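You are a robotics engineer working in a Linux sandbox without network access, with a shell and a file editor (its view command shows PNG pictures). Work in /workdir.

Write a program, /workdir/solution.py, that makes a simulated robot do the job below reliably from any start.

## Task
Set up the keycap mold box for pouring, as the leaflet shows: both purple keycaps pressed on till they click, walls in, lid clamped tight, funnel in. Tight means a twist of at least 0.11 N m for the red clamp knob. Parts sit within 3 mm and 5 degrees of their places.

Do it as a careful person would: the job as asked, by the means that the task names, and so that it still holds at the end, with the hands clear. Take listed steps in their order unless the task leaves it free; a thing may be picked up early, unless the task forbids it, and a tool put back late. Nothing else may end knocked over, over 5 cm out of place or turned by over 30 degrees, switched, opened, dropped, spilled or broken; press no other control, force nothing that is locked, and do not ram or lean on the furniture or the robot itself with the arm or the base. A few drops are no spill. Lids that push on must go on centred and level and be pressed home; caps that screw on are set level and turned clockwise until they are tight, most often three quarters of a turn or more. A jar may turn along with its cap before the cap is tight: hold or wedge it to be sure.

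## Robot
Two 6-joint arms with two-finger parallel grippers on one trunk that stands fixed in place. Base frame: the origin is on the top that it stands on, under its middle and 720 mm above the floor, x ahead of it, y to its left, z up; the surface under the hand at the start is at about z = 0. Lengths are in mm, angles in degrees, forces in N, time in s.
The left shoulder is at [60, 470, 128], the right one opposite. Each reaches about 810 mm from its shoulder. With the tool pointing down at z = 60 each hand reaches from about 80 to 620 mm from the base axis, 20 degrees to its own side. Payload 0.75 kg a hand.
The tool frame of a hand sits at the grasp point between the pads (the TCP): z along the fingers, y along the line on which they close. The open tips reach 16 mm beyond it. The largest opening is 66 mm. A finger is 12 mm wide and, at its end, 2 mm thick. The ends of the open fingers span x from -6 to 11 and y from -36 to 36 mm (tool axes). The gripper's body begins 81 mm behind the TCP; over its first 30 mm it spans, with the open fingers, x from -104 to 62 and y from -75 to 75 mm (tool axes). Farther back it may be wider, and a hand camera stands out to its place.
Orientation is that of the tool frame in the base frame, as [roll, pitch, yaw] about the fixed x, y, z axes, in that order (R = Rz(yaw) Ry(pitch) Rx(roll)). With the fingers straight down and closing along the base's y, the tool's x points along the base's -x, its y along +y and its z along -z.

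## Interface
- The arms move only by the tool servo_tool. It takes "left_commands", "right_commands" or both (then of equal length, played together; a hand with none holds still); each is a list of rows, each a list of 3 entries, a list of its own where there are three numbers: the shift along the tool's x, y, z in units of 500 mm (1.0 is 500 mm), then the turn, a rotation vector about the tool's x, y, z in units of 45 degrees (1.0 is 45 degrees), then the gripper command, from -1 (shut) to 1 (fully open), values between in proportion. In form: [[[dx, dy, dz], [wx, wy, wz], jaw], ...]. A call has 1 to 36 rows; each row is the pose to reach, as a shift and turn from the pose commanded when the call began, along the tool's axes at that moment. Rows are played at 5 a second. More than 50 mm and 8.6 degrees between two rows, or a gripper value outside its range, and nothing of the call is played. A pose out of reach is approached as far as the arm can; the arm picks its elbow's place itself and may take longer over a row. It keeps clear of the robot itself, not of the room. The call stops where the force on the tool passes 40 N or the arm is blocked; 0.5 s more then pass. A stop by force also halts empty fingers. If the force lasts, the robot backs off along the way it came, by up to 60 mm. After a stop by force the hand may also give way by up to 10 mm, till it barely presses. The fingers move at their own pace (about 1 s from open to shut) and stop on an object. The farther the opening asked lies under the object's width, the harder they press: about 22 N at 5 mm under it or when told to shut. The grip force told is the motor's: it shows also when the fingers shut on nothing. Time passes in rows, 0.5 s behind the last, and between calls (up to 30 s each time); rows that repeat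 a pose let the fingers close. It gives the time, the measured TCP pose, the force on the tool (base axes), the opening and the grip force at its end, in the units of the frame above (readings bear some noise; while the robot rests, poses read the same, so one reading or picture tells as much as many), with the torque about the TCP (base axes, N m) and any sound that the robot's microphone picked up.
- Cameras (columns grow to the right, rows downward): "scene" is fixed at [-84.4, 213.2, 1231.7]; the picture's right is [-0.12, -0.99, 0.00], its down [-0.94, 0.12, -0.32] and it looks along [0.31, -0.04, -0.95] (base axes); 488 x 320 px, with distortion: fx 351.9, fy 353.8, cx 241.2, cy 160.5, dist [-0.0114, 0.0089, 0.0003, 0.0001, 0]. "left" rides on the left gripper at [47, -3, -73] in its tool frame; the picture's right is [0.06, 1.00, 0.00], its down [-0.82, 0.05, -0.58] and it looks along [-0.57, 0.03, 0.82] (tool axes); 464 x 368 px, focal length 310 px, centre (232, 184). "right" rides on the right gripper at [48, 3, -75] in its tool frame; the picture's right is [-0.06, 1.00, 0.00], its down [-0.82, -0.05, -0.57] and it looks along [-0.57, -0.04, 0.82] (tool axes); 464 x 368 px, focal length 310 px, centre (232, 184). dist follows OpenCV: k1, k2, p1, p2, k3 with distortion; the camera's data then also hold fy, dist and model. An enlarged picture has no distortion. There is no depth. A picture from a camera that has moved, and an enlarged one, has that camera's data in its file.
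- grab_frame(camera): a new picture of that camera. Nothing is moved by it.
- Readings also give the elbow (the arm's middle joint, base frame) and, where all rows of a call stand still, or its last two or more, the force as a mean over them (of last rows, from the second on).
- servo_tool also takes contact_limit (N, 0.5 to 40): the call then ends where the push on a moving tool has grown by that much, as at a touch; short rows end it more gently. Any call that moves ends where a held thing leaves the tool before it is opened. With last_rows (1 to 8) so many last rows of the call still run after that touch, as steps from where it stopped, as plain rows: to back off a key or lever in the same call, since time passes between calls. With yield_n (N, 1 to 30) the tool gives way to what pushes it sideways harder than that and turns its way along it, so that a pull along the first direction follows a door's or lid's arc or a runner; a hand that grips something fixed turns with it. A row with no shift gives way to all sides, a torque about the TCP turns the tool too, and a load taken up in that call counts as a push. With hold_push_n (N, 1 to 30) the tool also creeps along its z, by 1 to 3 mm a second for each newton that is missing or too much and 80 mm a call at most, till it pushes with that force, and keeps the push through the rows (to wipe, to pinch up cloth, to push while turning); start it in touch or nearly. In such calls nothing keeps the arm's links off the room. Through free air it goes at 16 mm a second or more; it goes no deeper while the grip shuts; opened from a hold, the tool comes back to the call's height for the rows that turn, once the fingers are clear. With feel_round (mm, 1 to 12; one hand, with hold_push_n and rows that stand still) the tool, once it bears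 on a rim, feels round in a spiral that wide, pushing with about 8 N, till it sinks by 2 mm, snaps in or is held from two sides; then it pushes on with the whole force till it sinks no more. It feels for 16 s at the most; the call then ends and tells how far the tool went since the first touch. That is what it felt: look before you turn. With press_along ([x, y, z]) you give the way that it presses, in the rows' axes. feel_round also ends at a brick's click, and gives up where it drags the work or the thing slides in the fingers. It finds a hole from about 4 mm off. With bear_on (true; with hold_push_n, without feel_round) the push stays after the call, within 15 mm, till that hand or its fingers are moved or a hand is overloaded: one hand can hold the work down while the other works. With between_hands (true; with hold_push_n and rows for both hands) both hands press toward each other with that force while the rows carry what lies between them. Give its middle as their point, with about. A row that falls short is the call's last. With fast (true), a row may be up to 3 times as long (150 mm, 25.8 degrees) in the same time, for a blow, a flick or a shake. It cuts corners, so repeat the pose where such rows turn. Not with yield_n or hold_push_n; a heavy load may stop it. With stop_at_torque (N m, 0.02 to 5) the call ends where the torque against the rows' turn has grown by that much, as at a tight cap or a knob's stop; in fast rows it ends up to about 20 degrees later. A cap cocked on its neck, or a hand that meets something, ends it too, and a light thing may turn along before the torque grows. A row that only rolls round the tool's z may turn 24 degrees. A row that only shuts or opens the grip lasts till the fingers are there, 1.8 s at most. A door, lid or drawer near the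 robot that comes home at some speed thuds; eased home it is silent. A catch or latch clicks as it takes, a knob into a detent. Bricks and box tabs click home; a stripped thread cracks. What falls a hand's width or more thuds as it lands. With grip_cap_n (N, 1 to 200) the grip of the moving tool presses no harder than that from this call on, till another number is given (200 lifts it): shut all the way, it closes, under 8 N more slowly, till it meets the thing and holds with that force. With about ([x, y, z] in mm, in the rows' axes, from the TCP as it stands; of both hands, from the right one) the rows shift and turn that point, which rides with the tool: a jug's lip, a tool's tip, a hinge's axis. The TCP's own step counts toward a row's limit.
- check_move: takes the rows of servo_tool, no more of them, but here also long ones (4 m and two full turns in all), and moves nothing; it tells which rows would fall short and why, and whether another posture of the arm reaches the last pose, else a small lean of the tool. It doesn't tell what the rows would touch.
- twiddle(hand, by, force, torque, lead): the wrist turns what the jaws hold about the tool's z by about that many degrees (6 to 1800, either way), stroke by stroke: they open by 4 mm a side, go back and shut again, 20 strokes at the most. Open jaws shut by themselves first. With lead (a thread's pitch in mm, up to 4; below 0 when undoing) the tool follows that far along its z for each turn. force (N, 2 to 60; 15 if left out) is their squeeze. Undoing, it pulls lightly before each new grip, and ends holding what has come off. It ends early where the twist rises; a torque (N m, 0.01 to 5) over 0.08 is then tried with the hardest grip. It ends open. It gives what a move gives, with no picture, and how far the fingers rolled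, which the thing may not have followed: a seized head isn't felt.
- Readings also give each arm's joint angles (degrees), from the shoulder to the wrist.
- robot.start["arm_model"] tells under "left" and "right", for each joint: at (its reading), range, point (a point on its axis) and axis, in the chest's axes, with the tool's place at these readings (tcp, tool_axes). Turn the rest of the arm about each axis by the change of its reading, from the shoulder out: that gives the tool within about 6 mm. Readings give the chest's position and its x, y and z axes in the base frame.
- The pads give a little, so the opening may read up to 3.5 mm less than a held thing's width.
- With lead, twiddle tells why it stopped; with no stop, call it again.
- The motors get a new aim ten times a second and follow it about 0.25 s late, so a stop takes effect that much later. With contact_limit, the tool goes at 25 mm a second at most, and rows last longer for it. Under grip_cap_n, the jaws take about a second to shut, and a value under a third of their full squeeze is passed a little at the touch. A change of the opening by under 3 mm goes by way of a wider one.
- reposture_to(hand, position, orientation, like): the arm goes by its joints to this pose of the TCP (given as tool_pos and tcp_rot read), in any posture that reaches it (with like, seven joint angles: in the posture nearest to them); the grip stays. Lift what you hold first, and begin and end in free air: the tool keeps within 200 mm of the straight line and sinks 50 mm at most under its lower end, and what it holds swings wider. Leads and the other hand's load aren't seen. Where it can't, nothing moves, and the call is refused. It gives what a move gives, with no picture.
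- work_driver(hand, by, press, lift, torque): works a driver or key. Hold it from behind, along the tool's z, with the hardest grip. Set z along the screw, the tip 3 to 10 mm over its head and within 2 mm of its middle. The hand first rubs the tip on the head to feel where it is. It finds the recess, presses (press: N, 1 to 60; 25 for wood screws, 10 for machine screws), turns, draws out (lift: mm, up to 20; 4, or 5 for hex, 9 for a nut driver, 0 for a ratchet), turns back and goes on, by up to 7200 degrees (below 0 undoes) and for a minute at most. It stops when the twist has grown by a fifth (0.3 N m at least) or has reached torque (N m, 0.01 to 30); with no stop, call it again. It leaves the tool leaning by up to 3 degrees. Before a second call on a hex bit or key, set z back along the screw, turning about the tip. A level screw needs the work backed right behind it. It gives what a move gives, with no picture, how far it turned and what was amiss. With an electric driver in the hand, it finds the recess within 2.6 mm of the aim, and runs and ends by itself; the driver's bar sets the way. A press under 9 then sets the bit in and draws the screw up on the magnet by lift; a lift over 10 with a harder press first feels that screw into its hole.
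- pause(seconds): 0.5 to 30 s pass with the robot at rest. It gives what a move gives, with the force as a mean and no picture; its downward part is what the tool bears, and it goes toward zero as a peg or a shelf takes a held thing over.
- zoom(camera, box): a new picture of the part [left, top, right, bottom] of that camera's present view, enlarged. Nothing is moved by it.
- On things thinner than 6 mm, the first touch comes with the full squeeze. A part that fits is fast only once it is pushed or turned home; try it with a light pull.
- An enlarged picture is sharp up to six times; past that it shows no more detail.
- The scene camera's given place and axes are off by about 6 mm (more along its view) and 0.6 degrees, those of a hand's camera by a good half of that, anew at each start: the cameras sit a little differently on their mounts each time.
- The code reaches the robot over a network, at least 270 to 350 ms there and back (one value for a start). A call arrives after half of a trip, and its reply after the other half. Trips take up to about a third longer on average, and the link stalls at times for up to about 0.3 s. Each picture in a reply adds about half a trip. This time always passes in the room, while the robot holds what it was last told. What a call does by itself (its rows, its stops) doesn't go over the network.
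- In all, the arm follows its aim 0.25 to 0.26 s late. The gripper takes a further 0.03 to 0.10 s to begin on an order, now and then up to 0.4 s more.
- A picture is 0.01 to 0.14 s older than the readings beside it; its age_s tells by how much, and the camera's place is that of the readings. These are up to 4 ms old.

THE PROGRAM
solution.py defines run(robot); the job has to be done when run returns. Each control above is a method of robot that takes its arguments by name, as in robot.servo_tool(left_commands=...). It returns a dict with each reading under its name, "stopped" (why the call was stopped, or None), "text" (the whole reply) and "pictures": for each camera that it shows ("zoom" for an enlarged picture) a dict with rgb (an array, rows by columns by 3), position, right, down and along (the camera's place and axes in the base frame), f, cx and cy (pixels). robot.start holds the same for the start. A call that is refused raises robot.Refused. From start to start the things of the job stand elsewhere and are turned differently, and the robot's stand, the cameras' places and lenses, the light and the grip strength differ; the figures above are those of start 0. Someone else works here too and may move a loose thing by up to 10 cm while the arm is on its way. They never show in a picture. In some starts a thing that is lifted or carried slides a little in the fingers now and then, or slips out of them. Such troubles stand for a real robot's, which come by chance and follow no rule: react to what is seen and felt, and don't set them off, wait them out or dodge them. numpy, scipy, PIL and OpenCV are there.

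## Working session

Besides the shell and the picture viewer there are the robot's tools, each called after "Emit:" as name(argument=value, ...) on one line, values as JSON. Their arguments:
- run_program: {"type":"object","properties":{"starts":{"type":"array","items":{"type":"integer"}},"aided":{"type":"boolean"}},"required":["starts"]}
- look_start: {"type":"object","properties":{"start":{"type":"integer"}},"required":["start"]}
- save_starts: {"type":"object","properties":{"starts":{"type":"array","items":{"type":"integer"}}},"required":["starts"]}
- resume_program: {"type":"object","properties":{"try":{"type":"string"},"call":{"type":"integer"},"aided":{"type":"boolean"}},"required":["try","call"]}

Start 0 reads:
time: 0.0
left_tool_pos: [303.8, 287.6, 290.5]
left_tcp_rot: [179.5, -0.7, 179.9]
left_wrist_force: [-0.2, -0.5, -0.7]
left_torque: [0.01, -0.04, 0.02]
left_gripper_width: 66.3
left_grip_force: 0.1
left_joint angles: [36.8, -8.8, 0.0, 88.0, 0.0, 101.7, 36.7]
left_elbow: [67.1, 459.4, 436.6]
right_tool_pos: [395.1, -469.3, 203.4]
right_tcp_rot: [180.0, -0.8, -179.7]
right_wrist_force: [0.0, 0.4, 0.8]
right_torque: [0.0, -0.01, -0.04]
right_gripper_width: 66.2
right_grip_force: 0.0
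right_joint angles: [0.1, -3.8, 0.0, 99.2, 0.0, 85.5, -0.2]
right_elbow: [98.8, -471.8, 428.4]
chest position: [0.0, 0.0, 128.0]
chest axes: [[1.0, 0.0, 0.0], [0.0, 1.0, 0.0], [0.0, 0.0, 1.0]]
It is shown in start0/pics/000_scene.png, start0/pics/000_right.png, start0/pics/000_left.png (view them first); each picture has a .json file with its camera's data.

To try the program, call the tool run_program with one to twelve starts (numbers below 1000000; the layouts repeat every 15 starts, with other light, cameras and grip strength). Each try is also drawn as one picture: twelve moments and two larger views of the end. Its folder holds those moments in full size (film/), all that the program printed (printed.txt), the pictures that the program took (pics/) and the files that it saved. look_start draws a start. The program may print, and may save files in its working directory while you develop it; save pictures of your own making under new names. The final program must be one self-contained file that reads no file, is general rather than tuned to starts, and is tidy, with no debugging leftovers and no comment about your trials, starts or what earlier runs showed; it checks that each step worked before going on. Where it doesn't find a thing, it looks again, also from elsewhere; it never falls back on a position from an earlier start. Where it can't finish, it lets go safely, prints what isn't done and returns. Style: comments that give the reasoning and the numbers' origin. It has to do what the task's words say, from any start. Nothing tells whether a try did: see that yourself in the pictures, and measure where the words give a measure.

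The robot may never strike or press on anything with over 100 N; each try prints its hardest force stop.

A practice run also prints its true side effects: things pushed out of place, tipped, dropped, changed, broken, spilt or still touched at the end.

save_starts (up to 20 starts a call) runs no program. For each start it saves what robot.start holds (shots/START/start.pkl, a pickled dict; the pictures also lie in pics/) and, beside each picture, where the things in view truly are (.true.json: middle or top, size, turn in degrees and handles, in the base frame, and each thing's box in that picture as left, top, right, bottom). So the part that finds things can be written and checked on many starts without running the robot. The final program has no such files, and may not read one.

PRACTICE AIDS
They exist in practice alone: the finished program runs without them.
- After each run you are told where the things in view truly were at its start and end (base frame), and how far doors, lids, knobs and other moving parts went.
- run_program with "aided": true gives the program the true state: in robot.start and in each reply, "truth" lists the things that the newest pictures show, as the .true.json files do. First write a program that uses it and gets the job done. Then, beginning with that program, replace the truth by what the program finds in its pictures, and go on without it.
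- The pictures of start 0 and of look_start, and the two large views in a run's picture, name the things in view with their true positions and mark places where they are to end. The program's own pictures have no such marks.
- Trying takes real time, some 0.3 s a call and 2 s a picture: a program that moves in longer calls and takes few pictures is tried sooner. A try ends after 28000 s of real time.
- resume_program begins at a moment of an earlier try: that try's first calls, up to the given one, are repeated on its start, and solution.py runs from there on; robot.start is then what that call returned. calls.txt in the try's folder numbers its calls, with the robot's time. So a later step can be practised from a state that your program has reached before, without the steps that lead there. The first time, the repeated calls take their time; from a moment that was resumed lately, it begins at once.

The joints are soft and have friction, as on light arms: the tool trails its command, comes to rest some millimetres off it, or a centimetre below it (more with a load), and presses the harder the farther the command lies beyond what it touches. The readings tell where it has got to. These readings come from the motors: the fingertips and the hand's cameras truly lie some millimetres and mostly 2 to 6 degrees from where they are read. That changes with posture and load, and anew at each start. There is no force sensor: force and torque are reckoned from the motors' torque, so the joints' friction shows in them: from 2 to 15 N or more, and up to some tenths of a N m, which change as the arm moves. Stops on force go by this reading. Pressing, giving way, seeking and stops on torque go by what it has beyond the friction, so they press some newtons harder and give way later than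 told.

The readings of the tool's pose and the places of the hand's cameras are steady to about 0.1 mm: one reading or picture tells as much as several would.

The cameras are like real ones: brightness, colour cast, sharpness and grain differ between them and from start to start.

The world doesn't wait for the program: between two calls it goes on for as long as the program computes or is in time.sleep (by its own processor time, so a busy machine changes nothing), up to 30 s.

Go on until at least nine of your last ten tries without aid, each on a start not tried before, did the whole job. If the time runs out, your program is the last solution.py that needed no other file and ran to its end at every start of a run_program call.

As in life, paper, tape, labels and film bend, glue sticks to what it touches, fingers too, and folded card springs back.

```bash
cd /workdir; ls -laR . | head -50; cat start0/pics/*.json; nproc; python3 -V
```

```text
.:
total 16
drwxr-xr-x  4 agent agent 4096 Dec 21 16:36 .
drwxr-xr-x 22 root  root  4096 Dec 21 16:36 ..
drwxr-xr-x  2 agent agent 4096 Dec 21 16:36 pics
drwxr-xr-x  3 agent agent 4096 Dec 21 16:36 start0

./pics:
total 8
drwxr-xr-x 2 agent agent 4096 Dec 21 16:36 .
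drwxr-xr-x 4 agent agent 4096 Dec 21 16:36 ..

./start0:
total 12
drwxr-xr-x 3 agent agent 4096 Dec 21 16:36 .
drwxr-xr-x 4 agent agent 4096 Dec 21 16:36 ..
drwxr-xr-x 2 agent agent 4096 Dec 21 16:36 pics

./start0/pics:
total 680
drwxr-xr-x 2 agent agent   4096 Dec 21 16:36 .
drwxr-xr-x 3 agent agent   4096 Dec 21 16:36 ..
-rw-r--r-- 1 agent agent    194 Jan  1  1970 000_left.json
-rw-r--r-- 1 agent agent 225495 Jan  1  1970 000_left.png
-rw-r--r-- 1 agent agent    197 Jan  1  1970 000_right.json
-rw-r--r-- 1 agent agent 204236 Jan  1  1970 000_right.png
-rw-r--r-- 1 agent agent    274 Jan  1  1970 000_scene.json
-rw-r--r-- 1 agent agent 241315 Jan  1  1970 000_scene.png
{"position": [257.9, 284.7, 364.9], "right": [-0.0597, 0.9982, 0.0089], "down": [0.8241, 0.0442, 0.5647], "along": [0.5633, 0.041, -0.8252], "f": 310.3, "cx": 232.0, "cy": 184.0, "age_s": 0.084}{"position": [347.9, -466.1, 277.6], "right": [0.0542, 0.9986, -0.0017], "down": [0.8261, -0.0438, 0.5618], "along": [0.561, -0.0319, -0.8272], "f": 310.3, "cx": 232.0, "cy": 184.0, "age_s": 0.097}{"position": [-84.4, 213.2, 1231.7], "right": [-0.123, -0.9924, 0.0], "down": [-0.9417, 0.1167, -0.3156], "along": [0.3132, -0.0388, -0.9489], "f": 351.9, "cx": 241.2, "cy": 160.5, "fy": 353.8, "dist": [-0.0114, 0.0089, 0.0003, 0.0001, 0], "model": "radial", "age_s": 0.076}2
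Python 3.13.15
```

View /workdir/start0/pics/000_scene.png

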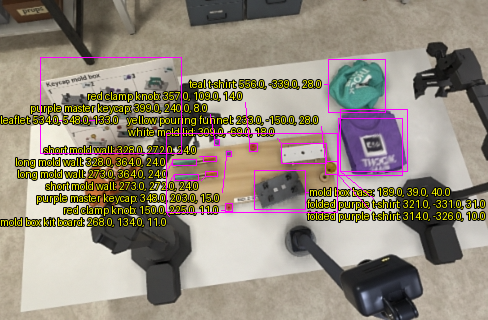

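View /workdir/start0/pics/000_left.png

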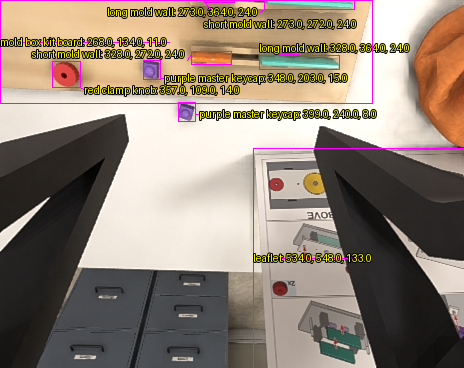

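View /workdir/start0/pics/000_right.png

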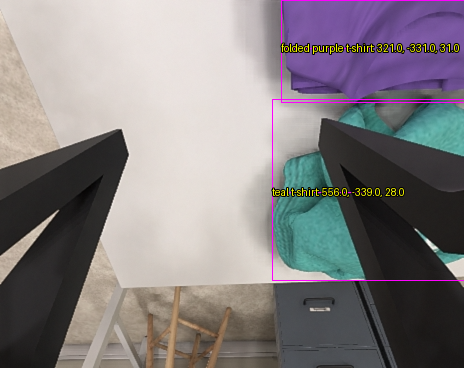

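Emit:
save_starts(starts=[0,1,2,3,4,5,6,7,8,9,10,11,12,13,14])

```text
shots/0: start.pkl, pics/000_scene.true.json, pics/000_right.true.json, pics/000_left.true.json
shots/1: start.pkl, pics/000_scene.true.json, pics/000_right.true.json, pics/000_left.true.json
shots/2: start.pkl, pics/000_scene.true.json, pics/000_right.true.json, pics/000_left.true.json
shots/3: start.pkl, pics/000_scene.true.json, pics/000_right.true.json, pics/000_left.true.json
shots/4: start.pkl, pics/000_scene.true.json, pics/000_right.true.json, pics/000_left.true.json
shots/5: start.pkl, pics/000_scene.true.json, pics/000_right.true.json, pics/000_left.true.json
shots/6: start.pkl, pics/000_scene.true.json, pics/000_right.true.json, pics/000_left.true.json
shots/7: start.pkl, pics/000_scene.true.json, pics/000_right.true.json, pics/000_left.true.json
shots/8: start.pkl, pics/000_scene.true.json, pics/000_right.true.json, pics/000_left.true.json
shots/9: start.pkl, pics/000_scene.true.json, pics/000_right.true.json, pics/000_left.true.json
shots/10: start.pkl, pics/000_scene.true.json, pics/000_right.true.json, pics/000_left.true.json
shots/11: start.pkl, pics/000_scene.true.json, pics/000_right.true.json, pics/000_left.true.json
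shots/12: start.pkl, pics/000_scene.true.json, pics/000_right.true.json, pics/000_left.true.json
shots/13: start.pkl, pics/000_scene.true.json, pics/000_right.true.json, pics/000_left.true.json
shots/14: start.pkl, pics/000_scene.true.json, pics/000_right.true.json, pics/000_left.true.json
```

Emit:
look_start(start=1)

```text
time: 0.0
left_tool_pos: [313.0, 381.3, 255.4]
left_tcp_rot: [179.7, -0.6, -180.0]
left_wrist_force: [0.1, 0.4, 0.9]
left_torque: [0.02, -0.01, 0.03]
left_gripper_width: 66.2
left_grip_force: 0.1
left_joint angles: [19.4, -16.6, 0.0, 102.3, -0.1, 95.1, 19.3]
left_elbow: [33.9, 480.7, 431.6]
right_tool_pos: [395.4, -470.0, 203.2]
right_tcp_rot: [-179.9, -0.8, 179.9]
right_wrist_force: [-0.1, -0.1, -0.4]
right_torque: [0.0, 0.01, 0.01]
right_gripper_width: 66.0
right_grip_force: 0.0
right_joint angles: [0.1, -3.8, 0.0, 99.2, -0.1, 85.4, 0.1]
right_elbow: [99.4, -472.8, 433.8]
chest position: [0.0, 0.0, 127.9]
chest axes: [[1.0, 0.0, 0.0], [0.0, 1.0, 0.0], [0.0, 0.0, 1.0]]
pictures: runs/002_start1/pics/000_scene.png, runs/002_start1/pics/000_right.png, runs/002_start1/pics/000_left.png
```

```bash
cd /workdir; cat shots/0/pics/000_scene.true.json; echo; python3 -c "
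import pickle
s=pickle.load(open('shots/0/start.pkl','rb'))
for k,v in s.items():
    if k=='pictures':
        for c,p in v.items(): print(c,{a:(b.shape if hasattr(b,'shape') and a=='rgb' else b) for a,b in p.items()})
    else: print(k,repr(v))
"; ls -R shots/0
```

```text
{"time_s": 0.0, "things": [{"name": "mold box base", "centre": [189.0, 39.0, 40.0], "size": [164.0, 90.0, 66.0], "yaw": 103.0, "tilt": 0, "foot_top_z": [7.0, 73.0], "box": [254, 170, 305, 209]}, {"name": "long mold wall", "centre": [328.0, 364.0, 24.0], "size": [81.0, 5.0, 34.0], "yaw": -90.0, "tilt": 0, "foot_top_z": [7.0, 41.0], "box": [172, 159, 196, 165]}, {"name": "short mold wall", "centre": [328.0, 272.0, 24.0], "size": [41.0, 5.0, 34.0], "yaw": -90.0, "tilt": 0, "foot_top_z": [7.0, 41.0], "box": [203, 156, 216, 161]}, {"name": "long mold wall", "centre": [273.0, 364.0, 24.0], "size": [81.0, 5.0, 34.0], "yaw": -90.0, "tilt": 0, "foot_top_z": [7.0, 41.0], "box": [174, 174, 198, 180]}, {"name": "short mold wall", "centre": [273.0, 272.0, 24.0], "size": [41.0, 5.0, 34.0], "yaw": -90.0, "tilt": 0, "foot_top_z": [7.0, 41.0], "box": [205, 171, 217, 176]}, {"name": "white mold lid", "centre": [309.0, -69.0, 18.0], "size": [158.0, 56.0, 6.0], "yaw": -90.0, "tilt": 0, "foot_top_z": [15.0, 21.0], "box": [281, 143, 326, 163]}, {"name": "yellow pouring funnel", "centre": [233.0, -150.0, 28.0], "size": [42.0, 42.0, 42.0], "yaw": -22.0, "tilt": 0, "foot_top_z": [7.0, 49.0], "box": [325, 161, 337, 174]}, {"name": "purple master keycap", "centre": [399.0, 240.0, 8.0], "size": [18.0, 18.0, 15.0], "yaw": -17.0, "tilt": 0, "foot_top_z": [0.0, 15.0], "box": [214, 139, 219, 145]}, {"name": "red clamp knob", "centre": [357.0, 109.0, 14.0], "size": [26.0, 25.0, 14.0], "yaw": -110.0, "tilt": 0, "foot_top_z": [7.0, 21.0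], "box": [249, 143, 257, 151]}, {"name": "purple master keycap", "centre": [348.0, 203.0, 15.0], "size": [18.0, 18.0, 15.0], "yaw": -97.0, "tilt": 0, "foot_top_z": [7.0, 22.0], "box": [226, 151, 231, 156]}, {"name": "red clamp knob", "centre": [150.0, 225.0, 11.0], "size": [26.0, 25.0, 14.0], "yaw": 136.0, "tilt": 31, "foot_top_z": [-4.0, 26.0], "box": [225, 203, 232, 211]}, {"name": "folded purple t-shirt", "centre": [321.0, -331.0, 31.0], "size": [215.0, 244.0, 21.0], "yaw": -89.0, "tilt": 0, "foot_top_z": [21.0, 41.0], "box": [340, 109, 407, 171]}, {"name": "folded purple t-shirt", "centre": [314.0, -326.0, 10.0], "size": [215.0, 244.0, 21.0], "yaw": -91.0, "tilt": 0, "foot_top_z": [0.0, 21.0], "box": [338, 118, 402, 175]}, {"name": "teal t-shirt", "centre": [556.0, -339.0, 28.0], "corners": [[557.0, -443.0, 23.0], [673.0, -368.0, 12.0], [542.0, -216.0, 16.0], [449.0, -295.0, 19.0]], "top_z": 94.0, "box": [328, 59, 385, 112]}, {"name": "mold box kit board", "centre": [268.0, 134.0, 11.0], "size": [600.0, 220.0, 21.0], "yaw": -90.0, "tilt": 0, "foot_top_z": [0.0, 21.0], "box": [166, 133, 337, 212]}, {"name": "leaflet", "centre": [534.0, 548.0, 133.0], "size": [420.0, 193.0, 265.0], "yaw": -85.0, "tilt": 0, "foot_top_z": [0.0, 265.0], "box": [40, 57, 181, 153]}]}
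stopped None
text 'time: 0.0\nleft_tool_pos: [303.8, 287.6, 290.5]\nleft_tcp_rot: [179.5, -0.7, 179.9]\nleft_wrist_force: [-0.2, -0.5, -0.7]\nleft_torque: [0.01, -0.04, 0.02]\nleft_gripper_width: 66.3\nleft_grip_force: 0.1\nleft_joint angles: [36.8, -8.8, 0.0, 88.0, 0.0, 101.7, 36.7]\nleft_elbow: [67.1, 459.4, 436.6]\nright_tool_pos: [395.1, -469.3, 203.4]\nright_tcp_rot: [180.0, -0.8, -179.7]\nright_wrist_force: [0.0, 0.4, 0.8]\nright_torque: [0.0, -0.01, -0.04]\nright_gripper_width: 66.2\nright_grip_force: 0.0\nright_joint angles: [0.1, -3.8, 0.0, 99.2, 0.0, 85.5, -0.2]\nright_elbow: [98.8, -471.8, 428.4]\nchest position: [0.0, 0.0, 128.0]\nchest axes: [[1.0, 0.0, 0.0], [0.0, 1.0, 0.0], [0.0, 0.0, 1.0]]'
time 0.0
left_tool_pos [303.8, 287.6, 290.5]
left_tcp_rot [179.5, -0.7, 179.9]
left_wrist_force [-0.2, -0.5, -0.7]
left_torque [0.01, -0.04, 0.02]
left_gripper_width 66.3
left_grip_force 0.1
left_joint angles [36.8, -8.8, 0.0, 88.0, 0.0, 101.7, 36.7]
left_elbow [67.1, 459.4, 436.6]
right_tool_pos [395.1, -469.3, 203.4]
right_tcp_rot [180.0, -0.8, -179.7]
right_wrist_force [0.0, 0.4, 0.8]
right_torque [0.0, -0.01, -0.04]
right_gripper_width 66.2
right_grip_force 0.0
right_joint angles [0.1, -3.8, 0.0, 99.2, 0.0, 85.5, -0.2]
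right_elbow [98.8, -471.8, 428.4]
chest position [0.0, 0.0, 128.0]
chest axes [[1.0, 0.0, 0.0], [0.0, 1.0, 0.0], [0.0, 0.0, 1.0]]
scene {'position': array([ -84.4,  213.2, 1231.7]), 'right': array([-0.123 , -0.9924,  0.    ]), 'down': array([-0.9417,  0.1167, -0.3156]), 'along': array([ 0.3132, -0.0388, -0.9489]), 'f': 351.9, 'cx': 241.2, 'cy': 160.5, 'fy': 353.8, 'dist': array([-0.0114,  0.0089,  0.0003,  0.0001,  0.    ]), 'model': 'radial', 'age_s': 0.076, 'rgb': (320, 488, 3)}
right {'position': array([ 347.9, -466.1,  277.6]), 'right': array([ 0.0542,  0.9986, -0.0017]), 'down': array([ 0.8261, -0.0438,  0.5618]), 'along': array([ 0.561 , -0.0319, -0.8272]), 'f': 310.3, 'cx': 232.0, 'cy': 184.0, 'age_s': 0.097, 'rgb': (368, 464, 3)}
left {'position': array([257.9, 284.7, 364.9]), 'right': array([-0.0597,  0.9982,  0.0089]), 'down': array([0.8241, 0.0442, 0.5647]), 'along': array([ 0.5633,  0.041 , -0.8252]), 'f': 310.3, 'cx': 232.0, 'cy': 184.0, 'age_s': 0.084, 'rgb': (368, 464, 3)}
arm_model {'left': {'at': [36.78, -8.83, 0.0, 87.96, 0.03, 101.74, 36.66], 'range': [[-175.0, 175.0], [-104.0, 70.0], [0.0, 0.0], [2.0, 178.0], [-175.0, 175.0], [-105.0, 126.0], [-175.0, 175.0]], 'point': [[60.0, 470.0, -48.0], [60.0, 470.0, 0.0], [60.0, 470.0, 0.0], [70.3, 462.3, 305.6], [227.6, 344.7, 343.3], [306.2, 285.9, 362.2], [304.9, 286.8, 257.4]], 'axis': [[0.0, 0.0, -1.0], [0.5988, 0.8009, 0.0], [0.0, 0.0, 0.0], [0.5988, 0.8009, 0.0], [-0.7865, 0.5881, -0.1885], [0.5989, 0.8009, -0.0004], [0.0125, -0.0088, 0.9999]], 'slides': [False, False, False, False, False, False, False], 'tcp': [303.8, 287.7, 162.5], 'tool_axes': [[-0.9999, 0.0013, 0.0117], [0.0014, 1.0, 0.0088], [-0.0117, 0.0088, -0.9999]]}, 'right': {'at': [0.11, -3.8, 0.0, 99.19, -0.02, 85.49, -0.18], 'range': [[-175.0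, 175.0], [-104.0, 70.0], [0.0, 0.0], [2.0, 178.0], [-175.0, 175.0], [-105.0, 126.0], [-175.0, 175.0]], 'point': [[60.0, -470.0, -48.0], [60.0, -470.0, 0.0], [60.0, -470.0, 0.0], [99.5, -469.9, 303.3], [298.7, -469.5, 284.5], [398.2, -469.3, 275.1], [396.6, -469.4, 170.4]], 'axis': [[0.0, 0.0, 1.0], [-0.002, 1.0, 0.0], [0.0, 0.0, 0.0], [-0.002, 1.0, 0.0], [0.9956, 0.002, -0.094], [-0.002, 1.0, -0.0004], [-0.0155, -0.0004, -0.9999]], 'slides': [False, False, False, False, False, False, False], 'tcp': [395.2, -469.4, 75.4], 'tool_axes': [[-0.9999, -0.0044, 0.0147], [-0.0044, 1.0, -0.0003], [-0.0147, -0.0004, -0.9999]]}}
shots/0:
pics
start.pkl

shots/0/pics:
000_left.json
000_left.png
000_left.true.json
000_right.json
000_right.png
000_right.true.json
000_scene.json
000_scene.png
000_scene.true.json
```

View /workdir/runs/002_start1/pics/000_scene.png

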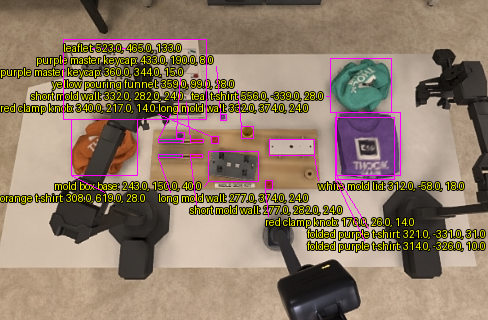

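```bash
cd /workdir; python3 -c "
import json
for i in range(15):
    t=json.load(open(f'shots/{i}/pics/000_scene.true.json'))['things']
    print('---',i)
    for a in t:
        if 'shirt' in a['name']: continue
        print('  ',a['name'],a['centre'],a.get('size'),a.get('yaw'),a.get('tilt'),a.get('foot_top_z'), [k for k in a if k not in ('name','centre','size','yaw','tilt','foot_top_z','box')])
"
python3 -c "
from PIL import Image
import pickle
W=Image.new('RGB',(488*3,320*5))
for i in range(15):
    s=pickle.load(open(f'shots/{i}/start.pkl','rb'))
    W.paste(Image.fromarray(s['pictures']['scene']['rgb']),(488*(i%3),320*(i//3)))
W.save('pics/all_scene.png')
"
```

```text
--- 0
   mold box base [189.0, 39.0, 40.0] [164.0, 90.0, 66.0] 103.0 0 [7.0, 73.0] []
   long mold wall [328.0, 364.0, 24.0] [81.0, 5.0, 34.0] -90.0 0 [7.0, 41.0] []
   short mold wall [328.0, 272.0, 24.0] [41.0, 5.0, 34.0] -90.0 0 [7.0, 41.0] []
   long mold wall [273.0, 364.0, 24.0] [81.0, 5.0, 34.0] -90.0 0 [7.0, 41.0] []
   short mold wall [273.0, 272.0, 24.0] [41.0, 5.0, 34.0] -90.0 0 [7.0, 41.0] []
   white mold lid [309.0, -69.0, 18.0] [158.0, 56.0, 6.0] -90.0 0 [15.0, 21.0] []
   yellow pouring funnel [233.0, -150.0, 28.0] [42.0, 42.0, 42.0] -22.0 0 [7.0, 49.0] []
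   purple master keycap [399.0, 240.0, 8.0] [18.0, 18.0, 15.0] -17.0 0 [0.0, 15.0] []
   red clamp knob [357.0, 109.0, 14.0] [26.0, 25.0, 14.0] -110.0 0 [7.0, 21.0] []
   purple master keycap [348.0, 203.0, 15.0] [18.0, 18.0, 15.0] -97.0 0 [7.0, 22.0] []
   red clamp knob [150.0, 225.0, 11.0] [26.0, 25.0, 14.0] 136.0 31 [-4.0, 26.0] []
   mold box kit board [268.0, 134.0, 11.0] [600.0, 220.0, 21.0] -90.0 0 [0.0, 21.0] []
   leaflet [534.0, 548.0, 133.0] [420.0, 193.0, 265.0] -85.0 0 [0.0, 265.0] []
--- 1
   mold box base [243.0, 150.0, 40.0] [164.0, 90.0, 66.0] 82.0 0 [7.0, 73.0] []
   long mold wall [332.0, 374.0, 24.0] [81.0, 5.0, 34.0] -90.0 0 [7.0, 41.0] []
   short mold wall [332.0, 282.0, 24.0] [41.0, 5.0, 34.0] -90.0 0 [7.0, 41.0] []
   long mold wall [277.0, 374.0, 24.0] [81.0, 5.0, 34.0] -90.0 0 [7.0, 41.0] []
   short mold wall [277.0, 282.0, 24.0] [41.0, 5.0, 34.0] -90.0 0 [7.0, 41.0] []
   white mold lid [312.0, -58.0, 18.0] [158.0, 56.0, 6.0] -90.0 0 [15.0, 21.0] []
   yellow pouring funnel [359.0, 99.0, 28.0] [42.0, 42.0, 42.0] -73.0 0 [7.0, 49.0] []
   purple master keycap [360.0, 344.0, 15.0] [18.0, 18.0, 15.0] 130.0 0 [7.0, 22.0] []
   red clamp knob [176.0, 26.0, 14.0] [26.0, 25.0, 14.0] -153.0 0 [7.0, 21.0] []
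   purple master keycap [433.0, 190.0, 8.0] [18.0, 18.0, 15.0] -163.0 0 [0.0, 15.0] []
   red clamp knob [340.0, 217.0, 14.0] [26.0, 25.0, 14.0] -128.0 0 [7.0, 21.0] []
   leaflet [523.0, 465.0, 133.0] [420.0, 193.0, 265.0] -89.0 0 [0.0, 265.0] []
--- 2
   mold box base [275.0, 140.0, 40.0] [164.0, 90.0, 66.0] -90.0 0 [7.0, 73.0] []
   long mold wall [335.0, 370.0, 24.0] [81.0, 5.0, 34.0] -90.0 0 [7.0, 41.0] []
   short mold wall [335.0, 278.0, 24.0] [41.0, 5.0, 34.0] -90.0 0 [7.0, 41.0] []
   long mold wall [280.0, 370.0, 24.0] [81.0, 5.0, 34.0] -90.0 0 [7.0, 41.0] []
   short mold wall [280.0, 278.0, 24.0] [41.0, 5.0, 34.0] -90.0 0 [7.0, 41.0] []
   white mold lid [315.0, -63.0, 18.0] [158.0, 56.0, 6.0] -90.0 0 [15.0, 21.0] []
   yellow pouring funnel [116.0, 79.0, 14.0] [42.0, 42.0, 42.0] -75.0 62 [-18.0, 47.0] []
   red clamp knob [233.0, 256.0, 14.0] [26.0, 25.0, 14.0] -43.0 0 [7.0, 21.0] []
   purple master keycap [467.0, 204.0, 8.0] [18.0, 18.0, 15.0] -54.0 0 [0.0, 15.0] []
   red clamp knob [400.0, 177.0, 7.0] [26.0, 25.0, 14.0] -163.0 0 [0.0, 14.0] []
   leaflet [525.0, 540.0, 133.0] [420.0, 193.0, 265.0] -90.0 0 [0.0, 265.0] []
   mold box kit board [275.0, 140.0, 11.0] [600.0, 220.0, 21.0] -90.0 0 [0.0, 21.0] []
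--- 3
   mold box base [201.0, -51.0, 38.0] [164.0, 90.0, 66.0] 0.0 2 [3.0, 73.0] []
   long mold wall [360.0, 233.0, 24.0] [81.0, 5.0, 34.0] -90.0 0 [7.0, 41.0] []
   short mold wall [360.0, 141.0, 24.0] [41.0, 5.0, 34.0] -90.0 0 [7.0, 41.0] []
   long mold wall [305.0, 233.0, 24.0] [81.0, 5.0, 34.0] -90.0 0 [7.0, 41.0] []
   short mold wall [305.0, 141.0, 24.0] [41.0, 5.0, 34.0] -90.0 0 [7.0, 41.0] []
   white mold lid [338.0, -200.0, 18.0] [158.0, 56.0, 6.0] -90.0 0 [15.0, 21.0] []
   yellow pouring funnel [148.0, -154.0, 14.0] [42.0, 42.0, 42.0] -151.0 64 [-18.0, 47.0] []
   purple master keycap [267.0, 339.0, 8.0] [18.0, 18.0, 15.0] -65.0 0 [0.0, 15.0] []
   red clamp knob [397.0, -256.0, 14.0] [26.0, 25.0, 14.0] 112.0 0 [7.0, 21.0] []
   purple master keycap [159.0, 247.0, 8.0] [18.0, 18.0, 15.0] -22.0 0 [0.0, 15.0] []
   red clamp knob [96.0, 25.0, 7.0] [26.0, 25.0, 14.0] -104.0 0 [0.0, 14.0] []
   mold box kit board [299.0, 3.0, 11.0] [600.0, 220.0, 21.0] -90.0 0 [0.0, 21.0] []
   leaflet [528.0, 409.0, 133.0] [420.0, 193.0, 265.0] -91.0 0 [0.0, 265.0] []
--- 4
   mold box base [307.0, 119.0, 40.0] [164.0, 90.0, 66.0] 6.0 0 [7.0, 73.0] []
   long mold wall [335.0, 370.0, 24.0] [81.0, 5.0, 34.0] -90.0 0 [7.0, 41.0] []
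   short mold wall [335.0, 278.0, 24.0] [41.0, 5.0, 34.0] -90.0 0 [7.0, 41.0] []
   long mold wall [280.0, 370.0, 24.0] [81.0, 5.0, 34.0] -90.0 0 [7.0, 41.0] []
   short mold wall [280.0, 278.0, 24.0] [41.0, 5.0, 34.0] -90.0 0 [7.0, 41.0] []
   white mold lid [315.0, -63.0, 18.0] [158.0, 56.0, 6.0] -90.0 0 [15.0, 21.0] []
   yellow pouring funnel [151.0, 148.0, 21.0] [42.0, 42.0, 42.0] -165.0 0 [0.0, 42.0] []
   purple master keycap [91.0, 279.0, 8.0] [18.0, 18.0, 15.0] -53.0 0 [0.0, 15.0] []
   red clamp knob [167.0, -133.0, 14.0] [26.0, 25.0, 14.0] 115.0 0 [7.0, 21.0] []
   purple master keycap [363.0, 225.0, 15.0] [18.0, 18.0, 15.0] 83.0 0 [7.0, 22.0] []
   red clamp knob [460.0, 179.0, 7.0] [26.0, 25.0, 14.0] -177.0 0 [0.0, 14.0] []
   mold box kit board [275.0, 140.0, 11.0] [600.0, 220.0, 21.0] -90.0 0 [0.0, 21.0] []
   leaflet [549.0, 447.0, 133.0] [420.0, 193.0, 265.0] -88.0 0 [0.0, 265.0] []
--- 5
   mold box base [142.0, 171.0, 37.0] [164.0, 90.0, 66.0] -98.0 6 [0.0, 74.0] []
   long mold wall [335.0, 370.0, 24.0] [81.0, 5.0, 34.0] -90.0 0 [7.0, 41.0] []
   short mold wall [335.0, 278.0, 24.0] [41.0, 5.0, 34.0] -90.0 0 [7.0, 41.0] []
   long mold wall [280.0, 370.0, 24.0] [81.0, 5.0, 34.0] -90.0 0 [7.0, 41.0] []
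   short mold wall [280.0, 278.0, 24.0] [41.0, 5.0, 34.0] -90.0 0 [7.0, 41.0] []
   white mold lid [315.0, -62.0, 18.0] [158.0, 56.0, 6.0] -90.0 0 [15.0, 21.0] []
   yellow pouring funnel [263.0, 152.0, 28.0] [42.0, 42.0, 42.0] -152.0 0 [7.0, 49.0] []
   purple master keycap [178.0, 450.0, 11.0] [18.0, 18.0, 15.0] 83.0 28 [0.0, 22.0] []
   red clamp knob [248.0, 262.0, 14.0] [26.0, 25.0, 14.0] -68.0 0 [7.0, 21.0] []
   purple master keycap [183.0, 504.0, 8.0] [18.0, 18.0, 15.0] 135.0 0 [0.0, 15.0] []
   red clamp knob [396.0, 162.0, 9.0] [26.0, 25.0, 14.0] 47.0 12 [-2.0, 19.0] []
   mold box kit board [275.0, 140.0, 11.0] [600.0, 220.0, 21.0] -90.0 0 [0.0, 21.0] []
   leaflet [540.0, 496.0, 133.0] [420.0, 193.0, 265.0] -87.0 0 [0.0, 265.0] []
--- 6
   mold box base [107.0, 215.0, 38.0] [164.0, 90.0, 66.0] 80.0 6 [-1.0, 76.0] []
   long mold wall [288.0, 437.0, 24.0] [81.0, 5.0, 34.0] -90.0 0 [7.0, 41.0] []
   short mold wall [289.0, 345.0, 24.0] [41.0, 5.0, 34.0] -90.0 0 [7.0, 41.0] []
   long mold wall [233.0, 437.0, 24.0] [81.0, 5.0, 34.0] -90.0 0 [7.0, 41.0] []
   short mold wall [234.0, 345.0, 24.0] [41.0, 5.0, 34.0] -90.0 0 [7.0, 41.0] []
   white mold lid [269.0, 4.0, 18.0] [158.0, 56.0, 6.0] -90.0 0 [15.0, 21.0] []
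   yellow pouring funnel [139.0, -122.0, 21.0] [42.0, 42.0, 42.0] 113.0 0 [0.0, 42.0] []
   purple master keycap [403.0, 145.0, 8.0] [18.0, 18.0, 15.0] 174.0 0 [0.0, 15.0] []
   red clamp knob [309.0, 168.0, 14.0] [26.0, 25.0, 14.0] 52.0 0 [7.0, 21.0] []
   purple master keycap [320.0, 467.0, 15.0] [18.0, 18.0, 15.0] 103.0 0 [7.0, 22.0] []
   red clamp knob [79.0, 40.0, 7.0] [26.0, 25.0, 14.0] 134.0 0 [0.0, 14.0] []
   leaflet [475.0, 590.0, 133.0] [420.0, 193.0, 265.0] -90.0 0 [0.0, 265.0] []
--- 7
   mold box base [224.0, 78.0, 39.0] [164.0, 90.0, 66.0] 14.0 1 [4.0, 74.0] []
   long mold wall [329.0, 345.0, 24.0] [81.0, 5.0, 34.0] -87.0 0 [7.0, 41.0] []
   short mold wall [333.0, 253.0, 24.0] [41.0, 5.0, 34.0] -87.0 0 [7.0, 41.0] []
   long mold wall [274.0, 343.0, 24.0] [81.0, 5.0, 34.0] -87.0 0 [7.0, 41.0] []
   short mold wall [278.0, 251.0, 24.0] [41.0, 5.0, 34.0] -87.0 0 [7.0, 41.0] []
   white mold lid [328.0, -88.0, 18.0] [158.0, 56.0, 6.0] -87.0 0 [15.0, 21.0] []
   yellow pouring funnel [209.0, -113.0, 21.0] [42.0, 42.0, 42.0] -179.0 63 [-15.0, 57.0] []
   purple master keycap [275.0, 412.0, 15.0] [18.0, 18.0, 15.0] 20.0 0 [7.0, 22.0] []
   red clamp knob [235.0, 216.0, 14.0] [26.0, 25.0, 14.0] -177.0 0 [7.0, 21.0] []
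   purple master keycap [301.0, 457.0, 8.0] [18.0, 18.0, 15.0] -30.0 0 [0.0, 15.0] []
   red clamp knob [363.0, 54.0, 14.0] [26.0, 25.0, 14.0] -26.0 0 [7.0, 21.0] []
   mold box kit board [279.0, 113.0, 11.0] [600.0, 220.0, 21.0] -87.0 0 [0.0, 21.0] []
   leaflet [553.0, 437.0, 133.0] [420.0, 193.0, 265.0] -84.0 0 [0.0, 265.0] []
--- 8
   mold box base [160.0, 141.0, 38.0] [164.0, 90.0, 66.0] 170.0 3 [0.0, 76.0] []
   long mold wall [335.0, 370.0, 24.0] [81.0, 5.0, 34.0] -90.0 0 [7.0, 41.0] []
   short mold wall [335.0, 278.0, 24.0] [41.0, 5.0, 34.0] -90.0 0 [7.0, 41.0] []
   long mold wall [280.0, 370.0, 24.0] [81.0, 5.0, 34.0] -90.0 0 [7.0, 41.0] []
   short mold wall [280.0, 278.0, 24.0] [41.0, 5.0, 34.0] -90.0 0 [7.0, 41.0] []
   white mold lid [315.0, -62.0, 18.0] [158.0, 56.0, 6.0] -90.0 0 [15.0, 21.0] []
   yellow pouring funnel [378.0, 145.0, 28.0] [42.0, 42.0, 42.0] 22.0 0 [7.0, 49.0] []
   purple master keycap [232.0, 264.0, 15.0] [18.0, 18.0, 15.0] -76.0 0 [7.0, 22.0] []
   red clamp knob [169.0, -24.0, 14.0] [26.0, 25.0, 14.0] 85.0 0 [7.0, 21.0] []
   red clamp knob [206.0, -183.0, 7.0] [26.0, 25.0, 14.0] -28.0 0 [0.0, 14.0] []
   leaflet [528.0, 534.0, 133.0] [420.0, 193.0, 265.0] -91.0 0 [0.0, 265.0] []
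   mold box kit board [275.0, 140.0, 11.0] [600.0, 220.0, 21.0] -90.0 0 [0.0, 21.0] []
--- 9
   mold box base [284.0, 123.0, 40.0] [164.0, 90.0, 66.0] -91.0 0 [7.0, 73.0] []
   long mold wall [349.0, 352.0, 24.0] [81.0, 5.0, 34.0] -91.0 0 [7.0, 41.0] []
   short mold wall [347.0, 260.0, 24.0] [41.0, 5.0, 34.0] -91.0 0 [7.0, 41.0] []
   long mold wall [294.0, 353.0, 24.0] [81.0, 5.0, 34.0] -91.0 0 [7.0, 41.0] []
   short mold wall [292.0, 261.0, 24.0] [41.0, 5.0, 34.0] -91.0 0 [7.0, 41.0] []
   white mold lid [320.0, -80.0, 18.0] [158.0, 56.0, 6.0] -91.0 0 [15.0, 21.0] []
   yellow pouring funnel [200.0, 57.0, 28.0] [42.0, 42.0, 42.0] 6.0 0 [7.0, 49.0] []
   purple master keycap [358.0, 58.0, 15.0] [18.0, 18.0, 15.0] -162.0 0 [7.0, 22.0] []
   red clamp knob [117.0, 24.0, 7.0] [26.0, 25.0, 14.0] -51.0 0 [0.0, 14.0] []
   purple master keycap [396.0, 413.0, 15.0] [18.0, 18.0, 15.0] 155.0 0 [7.0, 22.0] []
   red clamp knob [263.0, -65.0, 14.0] [26.0, 25.0, 14.0] 24.0 0 [7.0, 21.0] []
   mold box kit board [284.0, 123.0, 11.0] [600.0, 220.0, 21.0] -91.0 0 [0.0, 21.0] []
   leaflet [537.0, 526.0, 133.0] [420.0, 193.0, 265.0] -87.0 0 [0.0, 265.0] []
--- 10
   mold box base [159.0, 1.0, 38.0] [164.0, 90.0, 66.0] -5.0 3 [0.0, 76.0] []
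   long mold wall [335.0, 370.0, 24.0] [81.0, 5.0, 34.0] -90.0 0 [7.0, 41.0] []
   short mold wall [335.0, 278.0, 24.0] [41.0, 5.0, 34.0] -90.0 0 [7.0, 41.0] []
   long mold wall [280.0, 370.0, 24.0] [81.0, 5.0, 34.0] -90.0 0 [7.0, 41.0] []
   short mold wall [280.0, 278.0, 24.0] [41.0, 5.0, 34.0] -90.0 0 [7.0, 41.0] []
   white mold lid [315.0, -63.0, 18.0] [158.0, 56.0, 6.0] -90.0 0 [15.0, 21.0] []
   yellow pouring funnel [382.0, 160.0, 28.0] [42.0, 42.0, 42.0] -169.0 0 [7.0, 49.0] []
   purple master keycap [180.0, 174.0, 15.0] [18.0, 18.0, 15.0] 155.0 0 [7.0, 22.0] []
   red clamp knob [127.0, -127.0, 7.0] [26.0, 25.0, 14.0] -75.0 0 [0.0, 14.0] []
   purple master keycap [67.0, 277.0, 8.0] [18.0, 18.0, 15.0] 180.0 0 [0.0, 15.0] []
   red clamp knob [242.0, -179.0, 7.0] [26.0, 25.0, 14.0] 166.0 0 [0.0, 14.0] []
   leaflet [559.0, 438.0, 133.0] [420.0, 193.0, 265.0] -84.0 0 [0.0, 265.0] []
   mold box kit board [275.0, 140.0, 11.0] [600.0, 220.0, 21.0] -90.0 0 [0.0, 21.0] []
--- 11
   mold box base [139.0, 234.0, 37.0] [164.0, 90.0, 66.0] -104.0 3 [0.0, 74.0] []
   long mold wall [353.0, 236.0, 24.0] [81.0, 5.0, 34.0] -91.0 0 [7.0, 41.0] []
   short mold wall [351.0, 144.0, 24.0] [41.0, 5.0, 34.0] -91.0 0 [7.0, 41.0] []
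   long mold wall [298.0, 237.0, 24.0] [81.0, 5.0, 34.0] -91.0 0 [7.0, 41.0] []
   short mold wall [296.0, 145.0, 24.0] [41.0, 5.0, 34.0] -91.0 0 [7.0, 41.0] []
   white mold lid [326.0, -196.0, 18.0] [158.0, 56.0, 6.0] -91.0 0 [15.0, 21.0] []
   yellow pouring funnel [154.0, -190.0, 21.0] [42.0, 42.0, 42.0] -96.0 0 [0.0, 42.0] []
   purple master keycap [341.0, 344.0, 8.0] [18.0, 18.0, 15.0] 152.0 0 [0.0, 15.0] []
   red clamp knob [222.0, 93.0, 14.0] [26.0, 25.0, 14.0] 141.0 0 [7.0, 21.0] []
   purple master keycap [219.0, -10.0, 15.0] [18.0, 18.0, 15.0] 4.0 0 [7.0, 22.0] []
   red clamp knob [358.0, 64.0, 14.0] [26.0, 25.0, 14.0] 99.0 0 [7.0, 21.0] []
   leaflet [525.0, 440.0, 133.0] [420.0, 193.0, 265.0] -90.0 0 [0.0, 265.0] []
--- 12
   mold box base [194.0, 27.0, 39.0] [164.0, 90.0, 66.0] -15.0 1 [4.0, 74.0] []
   long mold wall [343.0, 273.0, 24.0] [81.0, 5.0, 34.0] -92.0 0 [7.0, 41.0] []
   short mold wall [339.0, 181.0, 24.0] [41.0, 5.0, 34.0] -92.0 0 [7.0, 41.0] []
   long mold wall [288.0, 275.0, 24.0] [81.0, 5.0, 34.0] -92.0 0 [7.0, 41.0] []
   short mold wall [284.0, 183.0, 24.0] [41.0, 5.0, 34.0] -92.0 0 [7.0, 41.0] []
   white mold lid [305.0, -159.0, 18.0] [158.0, 56.0, 6.0] -92.0 0 [15.0, 21.0] []
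   yellow pouring funnel [127.0, -108.0, 14.0] [42.0, 42.0, 42.0] 28.0 64 [-18.0, 47.0] []
   purple master keycap [355.0, 127.0, 15.0] [18.0, 18.0, 15.0] 65.0 0 [7.0, 22.0] []
   red clamp knob [379.0, 49.0, 14.0] [26.0, 25.0, 14.0] 11.0 0 [7.0, 21.0] []
   purple master keycap [310.0, -30.0, 15.0] [18.0, 18.0, 15.0] 45.0 0 [7.0, 22.0] []
   red clamp knob [214.0, -78.0, 14.0] [26.0, 25.0, 14.0] -101.0 0 [7.0, 21.0] []
   mold box kit board [273.0, 45.0, 11.0] [600.0, 220.0, 21.0] -92.0 0 [0.0, 21.0] []
   leaflet [541.0, 407.0, 133.0] [420.0, 193.0, 265.0] -88.0 0 [0.0, 265.0] []
--- 13
   mold box base [148.0, 136.0, 37.0] [164.0, 90.0, 66.0] -85.0 6 [0.0, 75.0] []
   long mold wall [335.0, 370.0, 24.0] [81.0, 5.0, 34.0] -90.0 0 [7.0, 41.0] []
   short mold wall [335.0, 278.0, 24.0] [41.0, 5.0, 34.0] -90.0 0 [7.0, 41.0] []
   long mold wall [280.0, 370.0, 24.0] [81.0, 5.0, 34.0] -90.0 0 [7.0, 41.0] []
   short mold wall [280.0, 278.0, 24.0] [41.0, 5.0, 34.0] -90.0 0 [7.0, 41.0] []
   white mold lid [315.0, -63.0, 18.0] [158.0, 56.0, 6.0] -90.0 0 [15.0, 21.0] []
   yellow pouring funnel [130.0, -7.0, 21.0] [42.0, 42.0, 42.0] 4.0 0 [0.0, 42.0] []
   purple master keycap [366.0, 479.0, 8.0] [18.0, 18.0, 15.0] 112.0 0 [0.0, 15.0] []
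   red clamp knob [367.0, 200.0, 14.0] [26.0, 25.0, 14.0] 127.0 0 [7.0, 21.0] []
   purple master keycap [189.0, 426.0, 15.0] [18.0, 18.0, 15.0] 163.0 0 [7.0, 22.0] []
   red clamp knob [226.0, -95.0, 14.0] [26.0, 25.0, 14.0] -149.0 0 [7.0, 21.0] []
   mold box kit board [275.0, 140.0, 11.0] [600.0, 220.0, 21.0] -90.0 0 [0.0, 21.0] []
   leaflet [526.0, 558.0, 133.0] [420.0, 193.0, 265.0] -88.0 0 [0.0, 265.0] []
--- 14
   mold box base [230.0, 199.0, 40.0] [164.0, 90.0, 66.0] -90.0 0 [7.0, 73.0] []
   long mold wall [289.0, 429.0, 24.0] [81.0, 5.0, 34.0] -90.0 0 [7.0, 41.0] []
   short mold wall [290.0, 337.0, 24.0] [41.0, 5.0, 34.0] -90.0 0 [7.0, 41.0] []
   long mold wall [234.0, 429.0, 24.0] [81.0, 5.0, 34.0] -90.0 0 [7.0, 41.0] []
   short mold wall [235.0, 337.0, 24.0] [41.0, 5.0, 34.0] -90.0 0 [7.0, 41.0] []
   white mold lid [271.0, -4.0, 18.0] [158.0, 56.0, 6.0] -90.0 0 [15.0, 21.0] []
   yellow pouring funnel [131.0, 210.0, 28.0] [42.0, 42.0, 42.0] 74.0 0 [7.0, 49.0] []
   purple master keycap [417.0, 223.0, 8.0] [18.0, 18.0, 15.0] 178.0 0 [0.0, 15.0] []
   red clamp knob [67.0, 104.0, 7.0] [26.0, 25.0, 14.0] -48.0 0 [0.0, 14.0] []
   purple master keycap [201.0, 504.0, 12.0] [18.0, 18.0, 15.0] 19.0 29 [0.0, 25.0] []
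   red clamp knob [340.0, -25.0, 14.0] [26.0, 25.0, 14.0] -13.0 0 [7.0, 21.0] []
   leaflet [477.0, 592.0, 133.0] [420.0, 193.0, 265.0] -88.0 0 [0.0, 265.0] []
   mold box kit board [230.0, 199.0, 11.0] [600.0, 220.0, 21.0] -90.0 0 [0.0, 21.0] []
```

View /workdir/pics/all_scene.png

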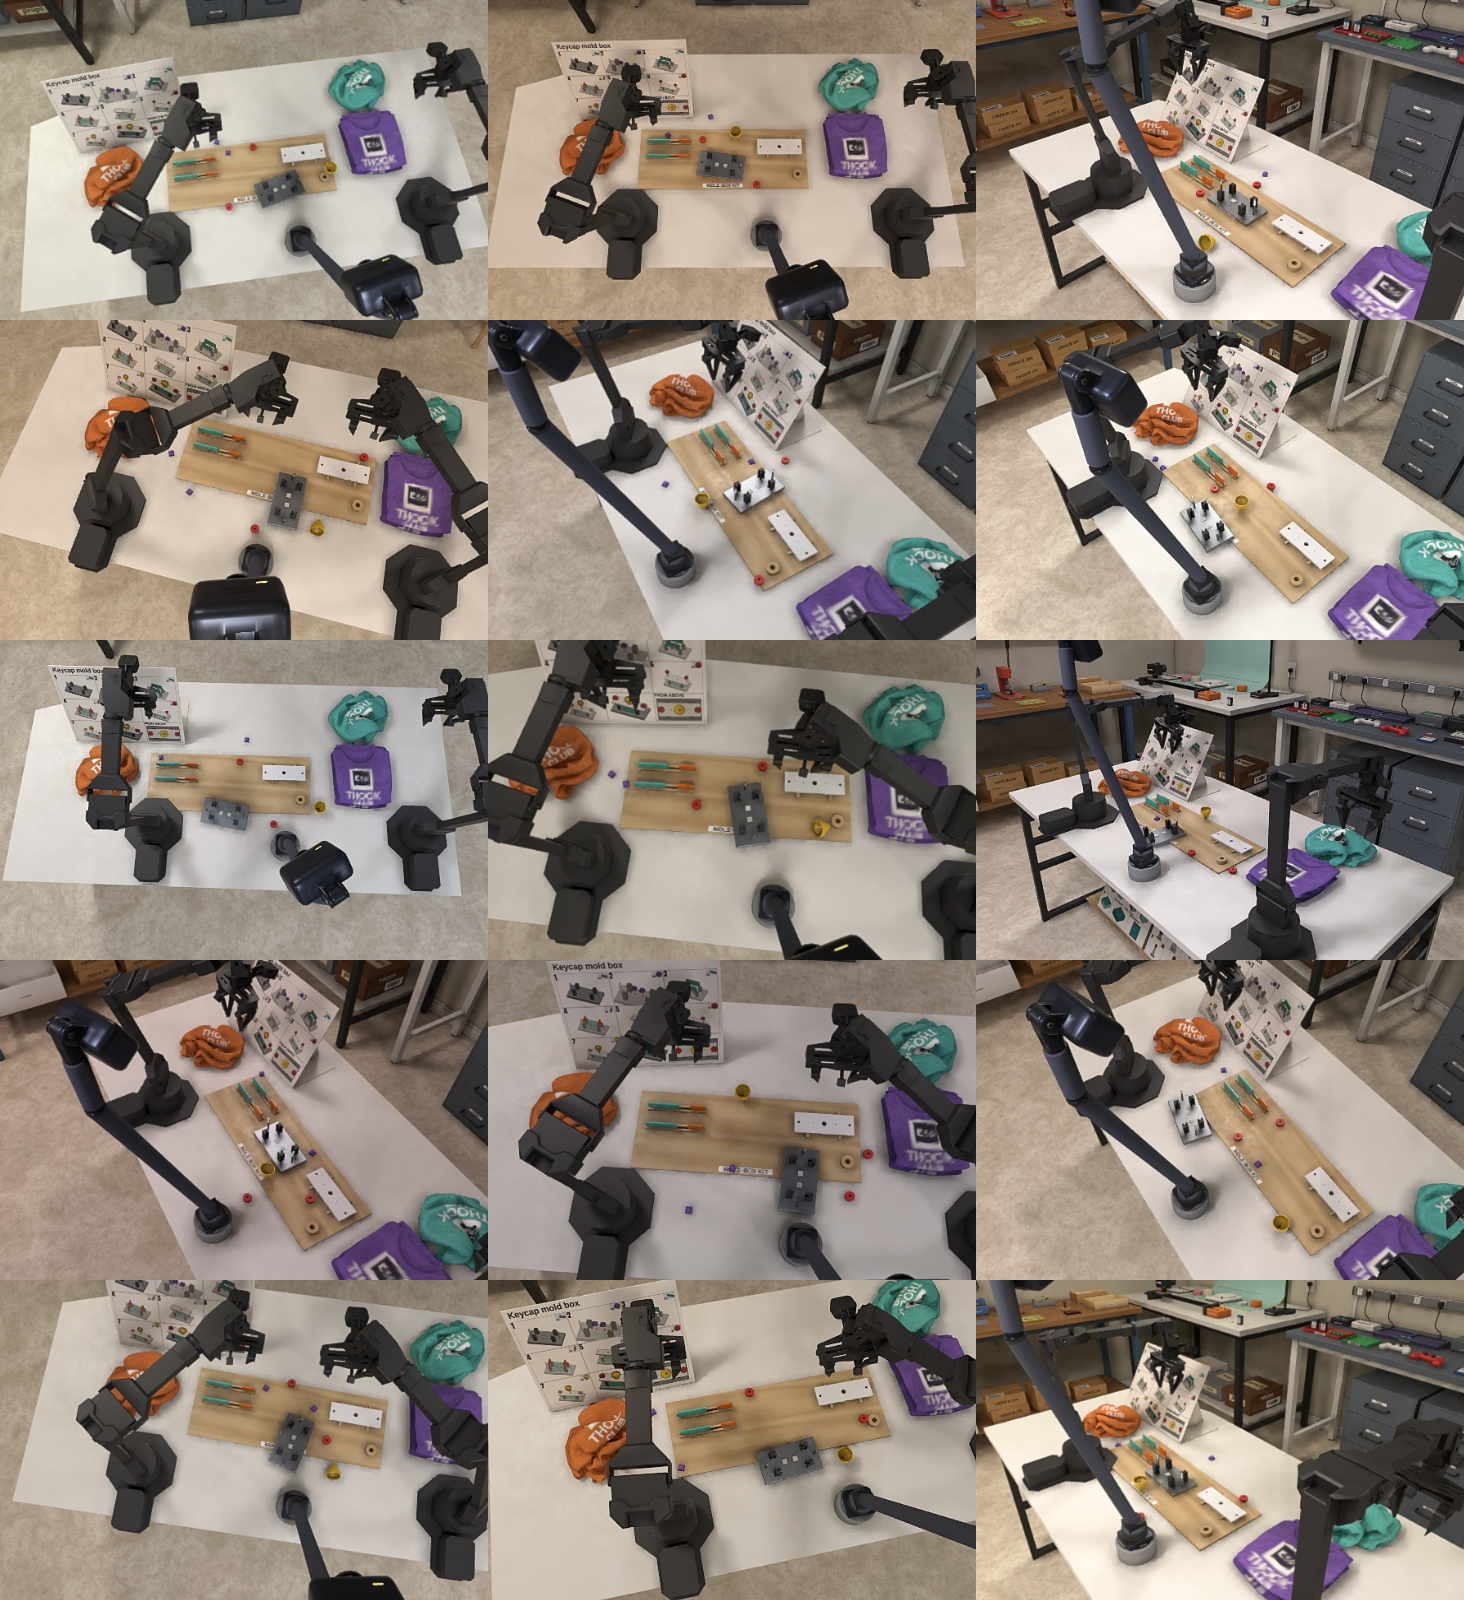

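```bash
cd /workdir; cat > solution.py <<'E'
import numpy as np
from PIL import Image
from scipy.spatial.transform import Rotation as Rot
def run(robot):
    r=robot.zoom(camera='scene',box=[40,55,185,155]); Image.fromarray(r['pictures']['zoom']['rgb']).save('z_scene.png')
    print({k:v for k,v in r['pictures']['zoom'].items() if k!='rgb'}, r['pictures']['zoom']['rgb'].shape); print(r['text'])
    r=robot.reposture_to(hand='left',position=[340,500,270],orientation=[180,-25,180]); print(r['text'])
    r=robot.grab_frame(camera='left'); print(r['text']); print(r.keys())
    for i,b in enumerate([[0,0,232,184],[232,0,464,184],[0,184,232,368],[232,184,464,368],[116,92,348,276]]):
        r=robot.zoom(camera='left',box=b); Image.fromarray(r['pictures']['zoom']['rgb']).save(f'z_{i}.png')
        print({k:v for k,v in r['pictures']['zoom'].items() if k!='rgb'}, r['pictures']['zoom']['rgb'].shape)
E
```

```text
(no output)
```

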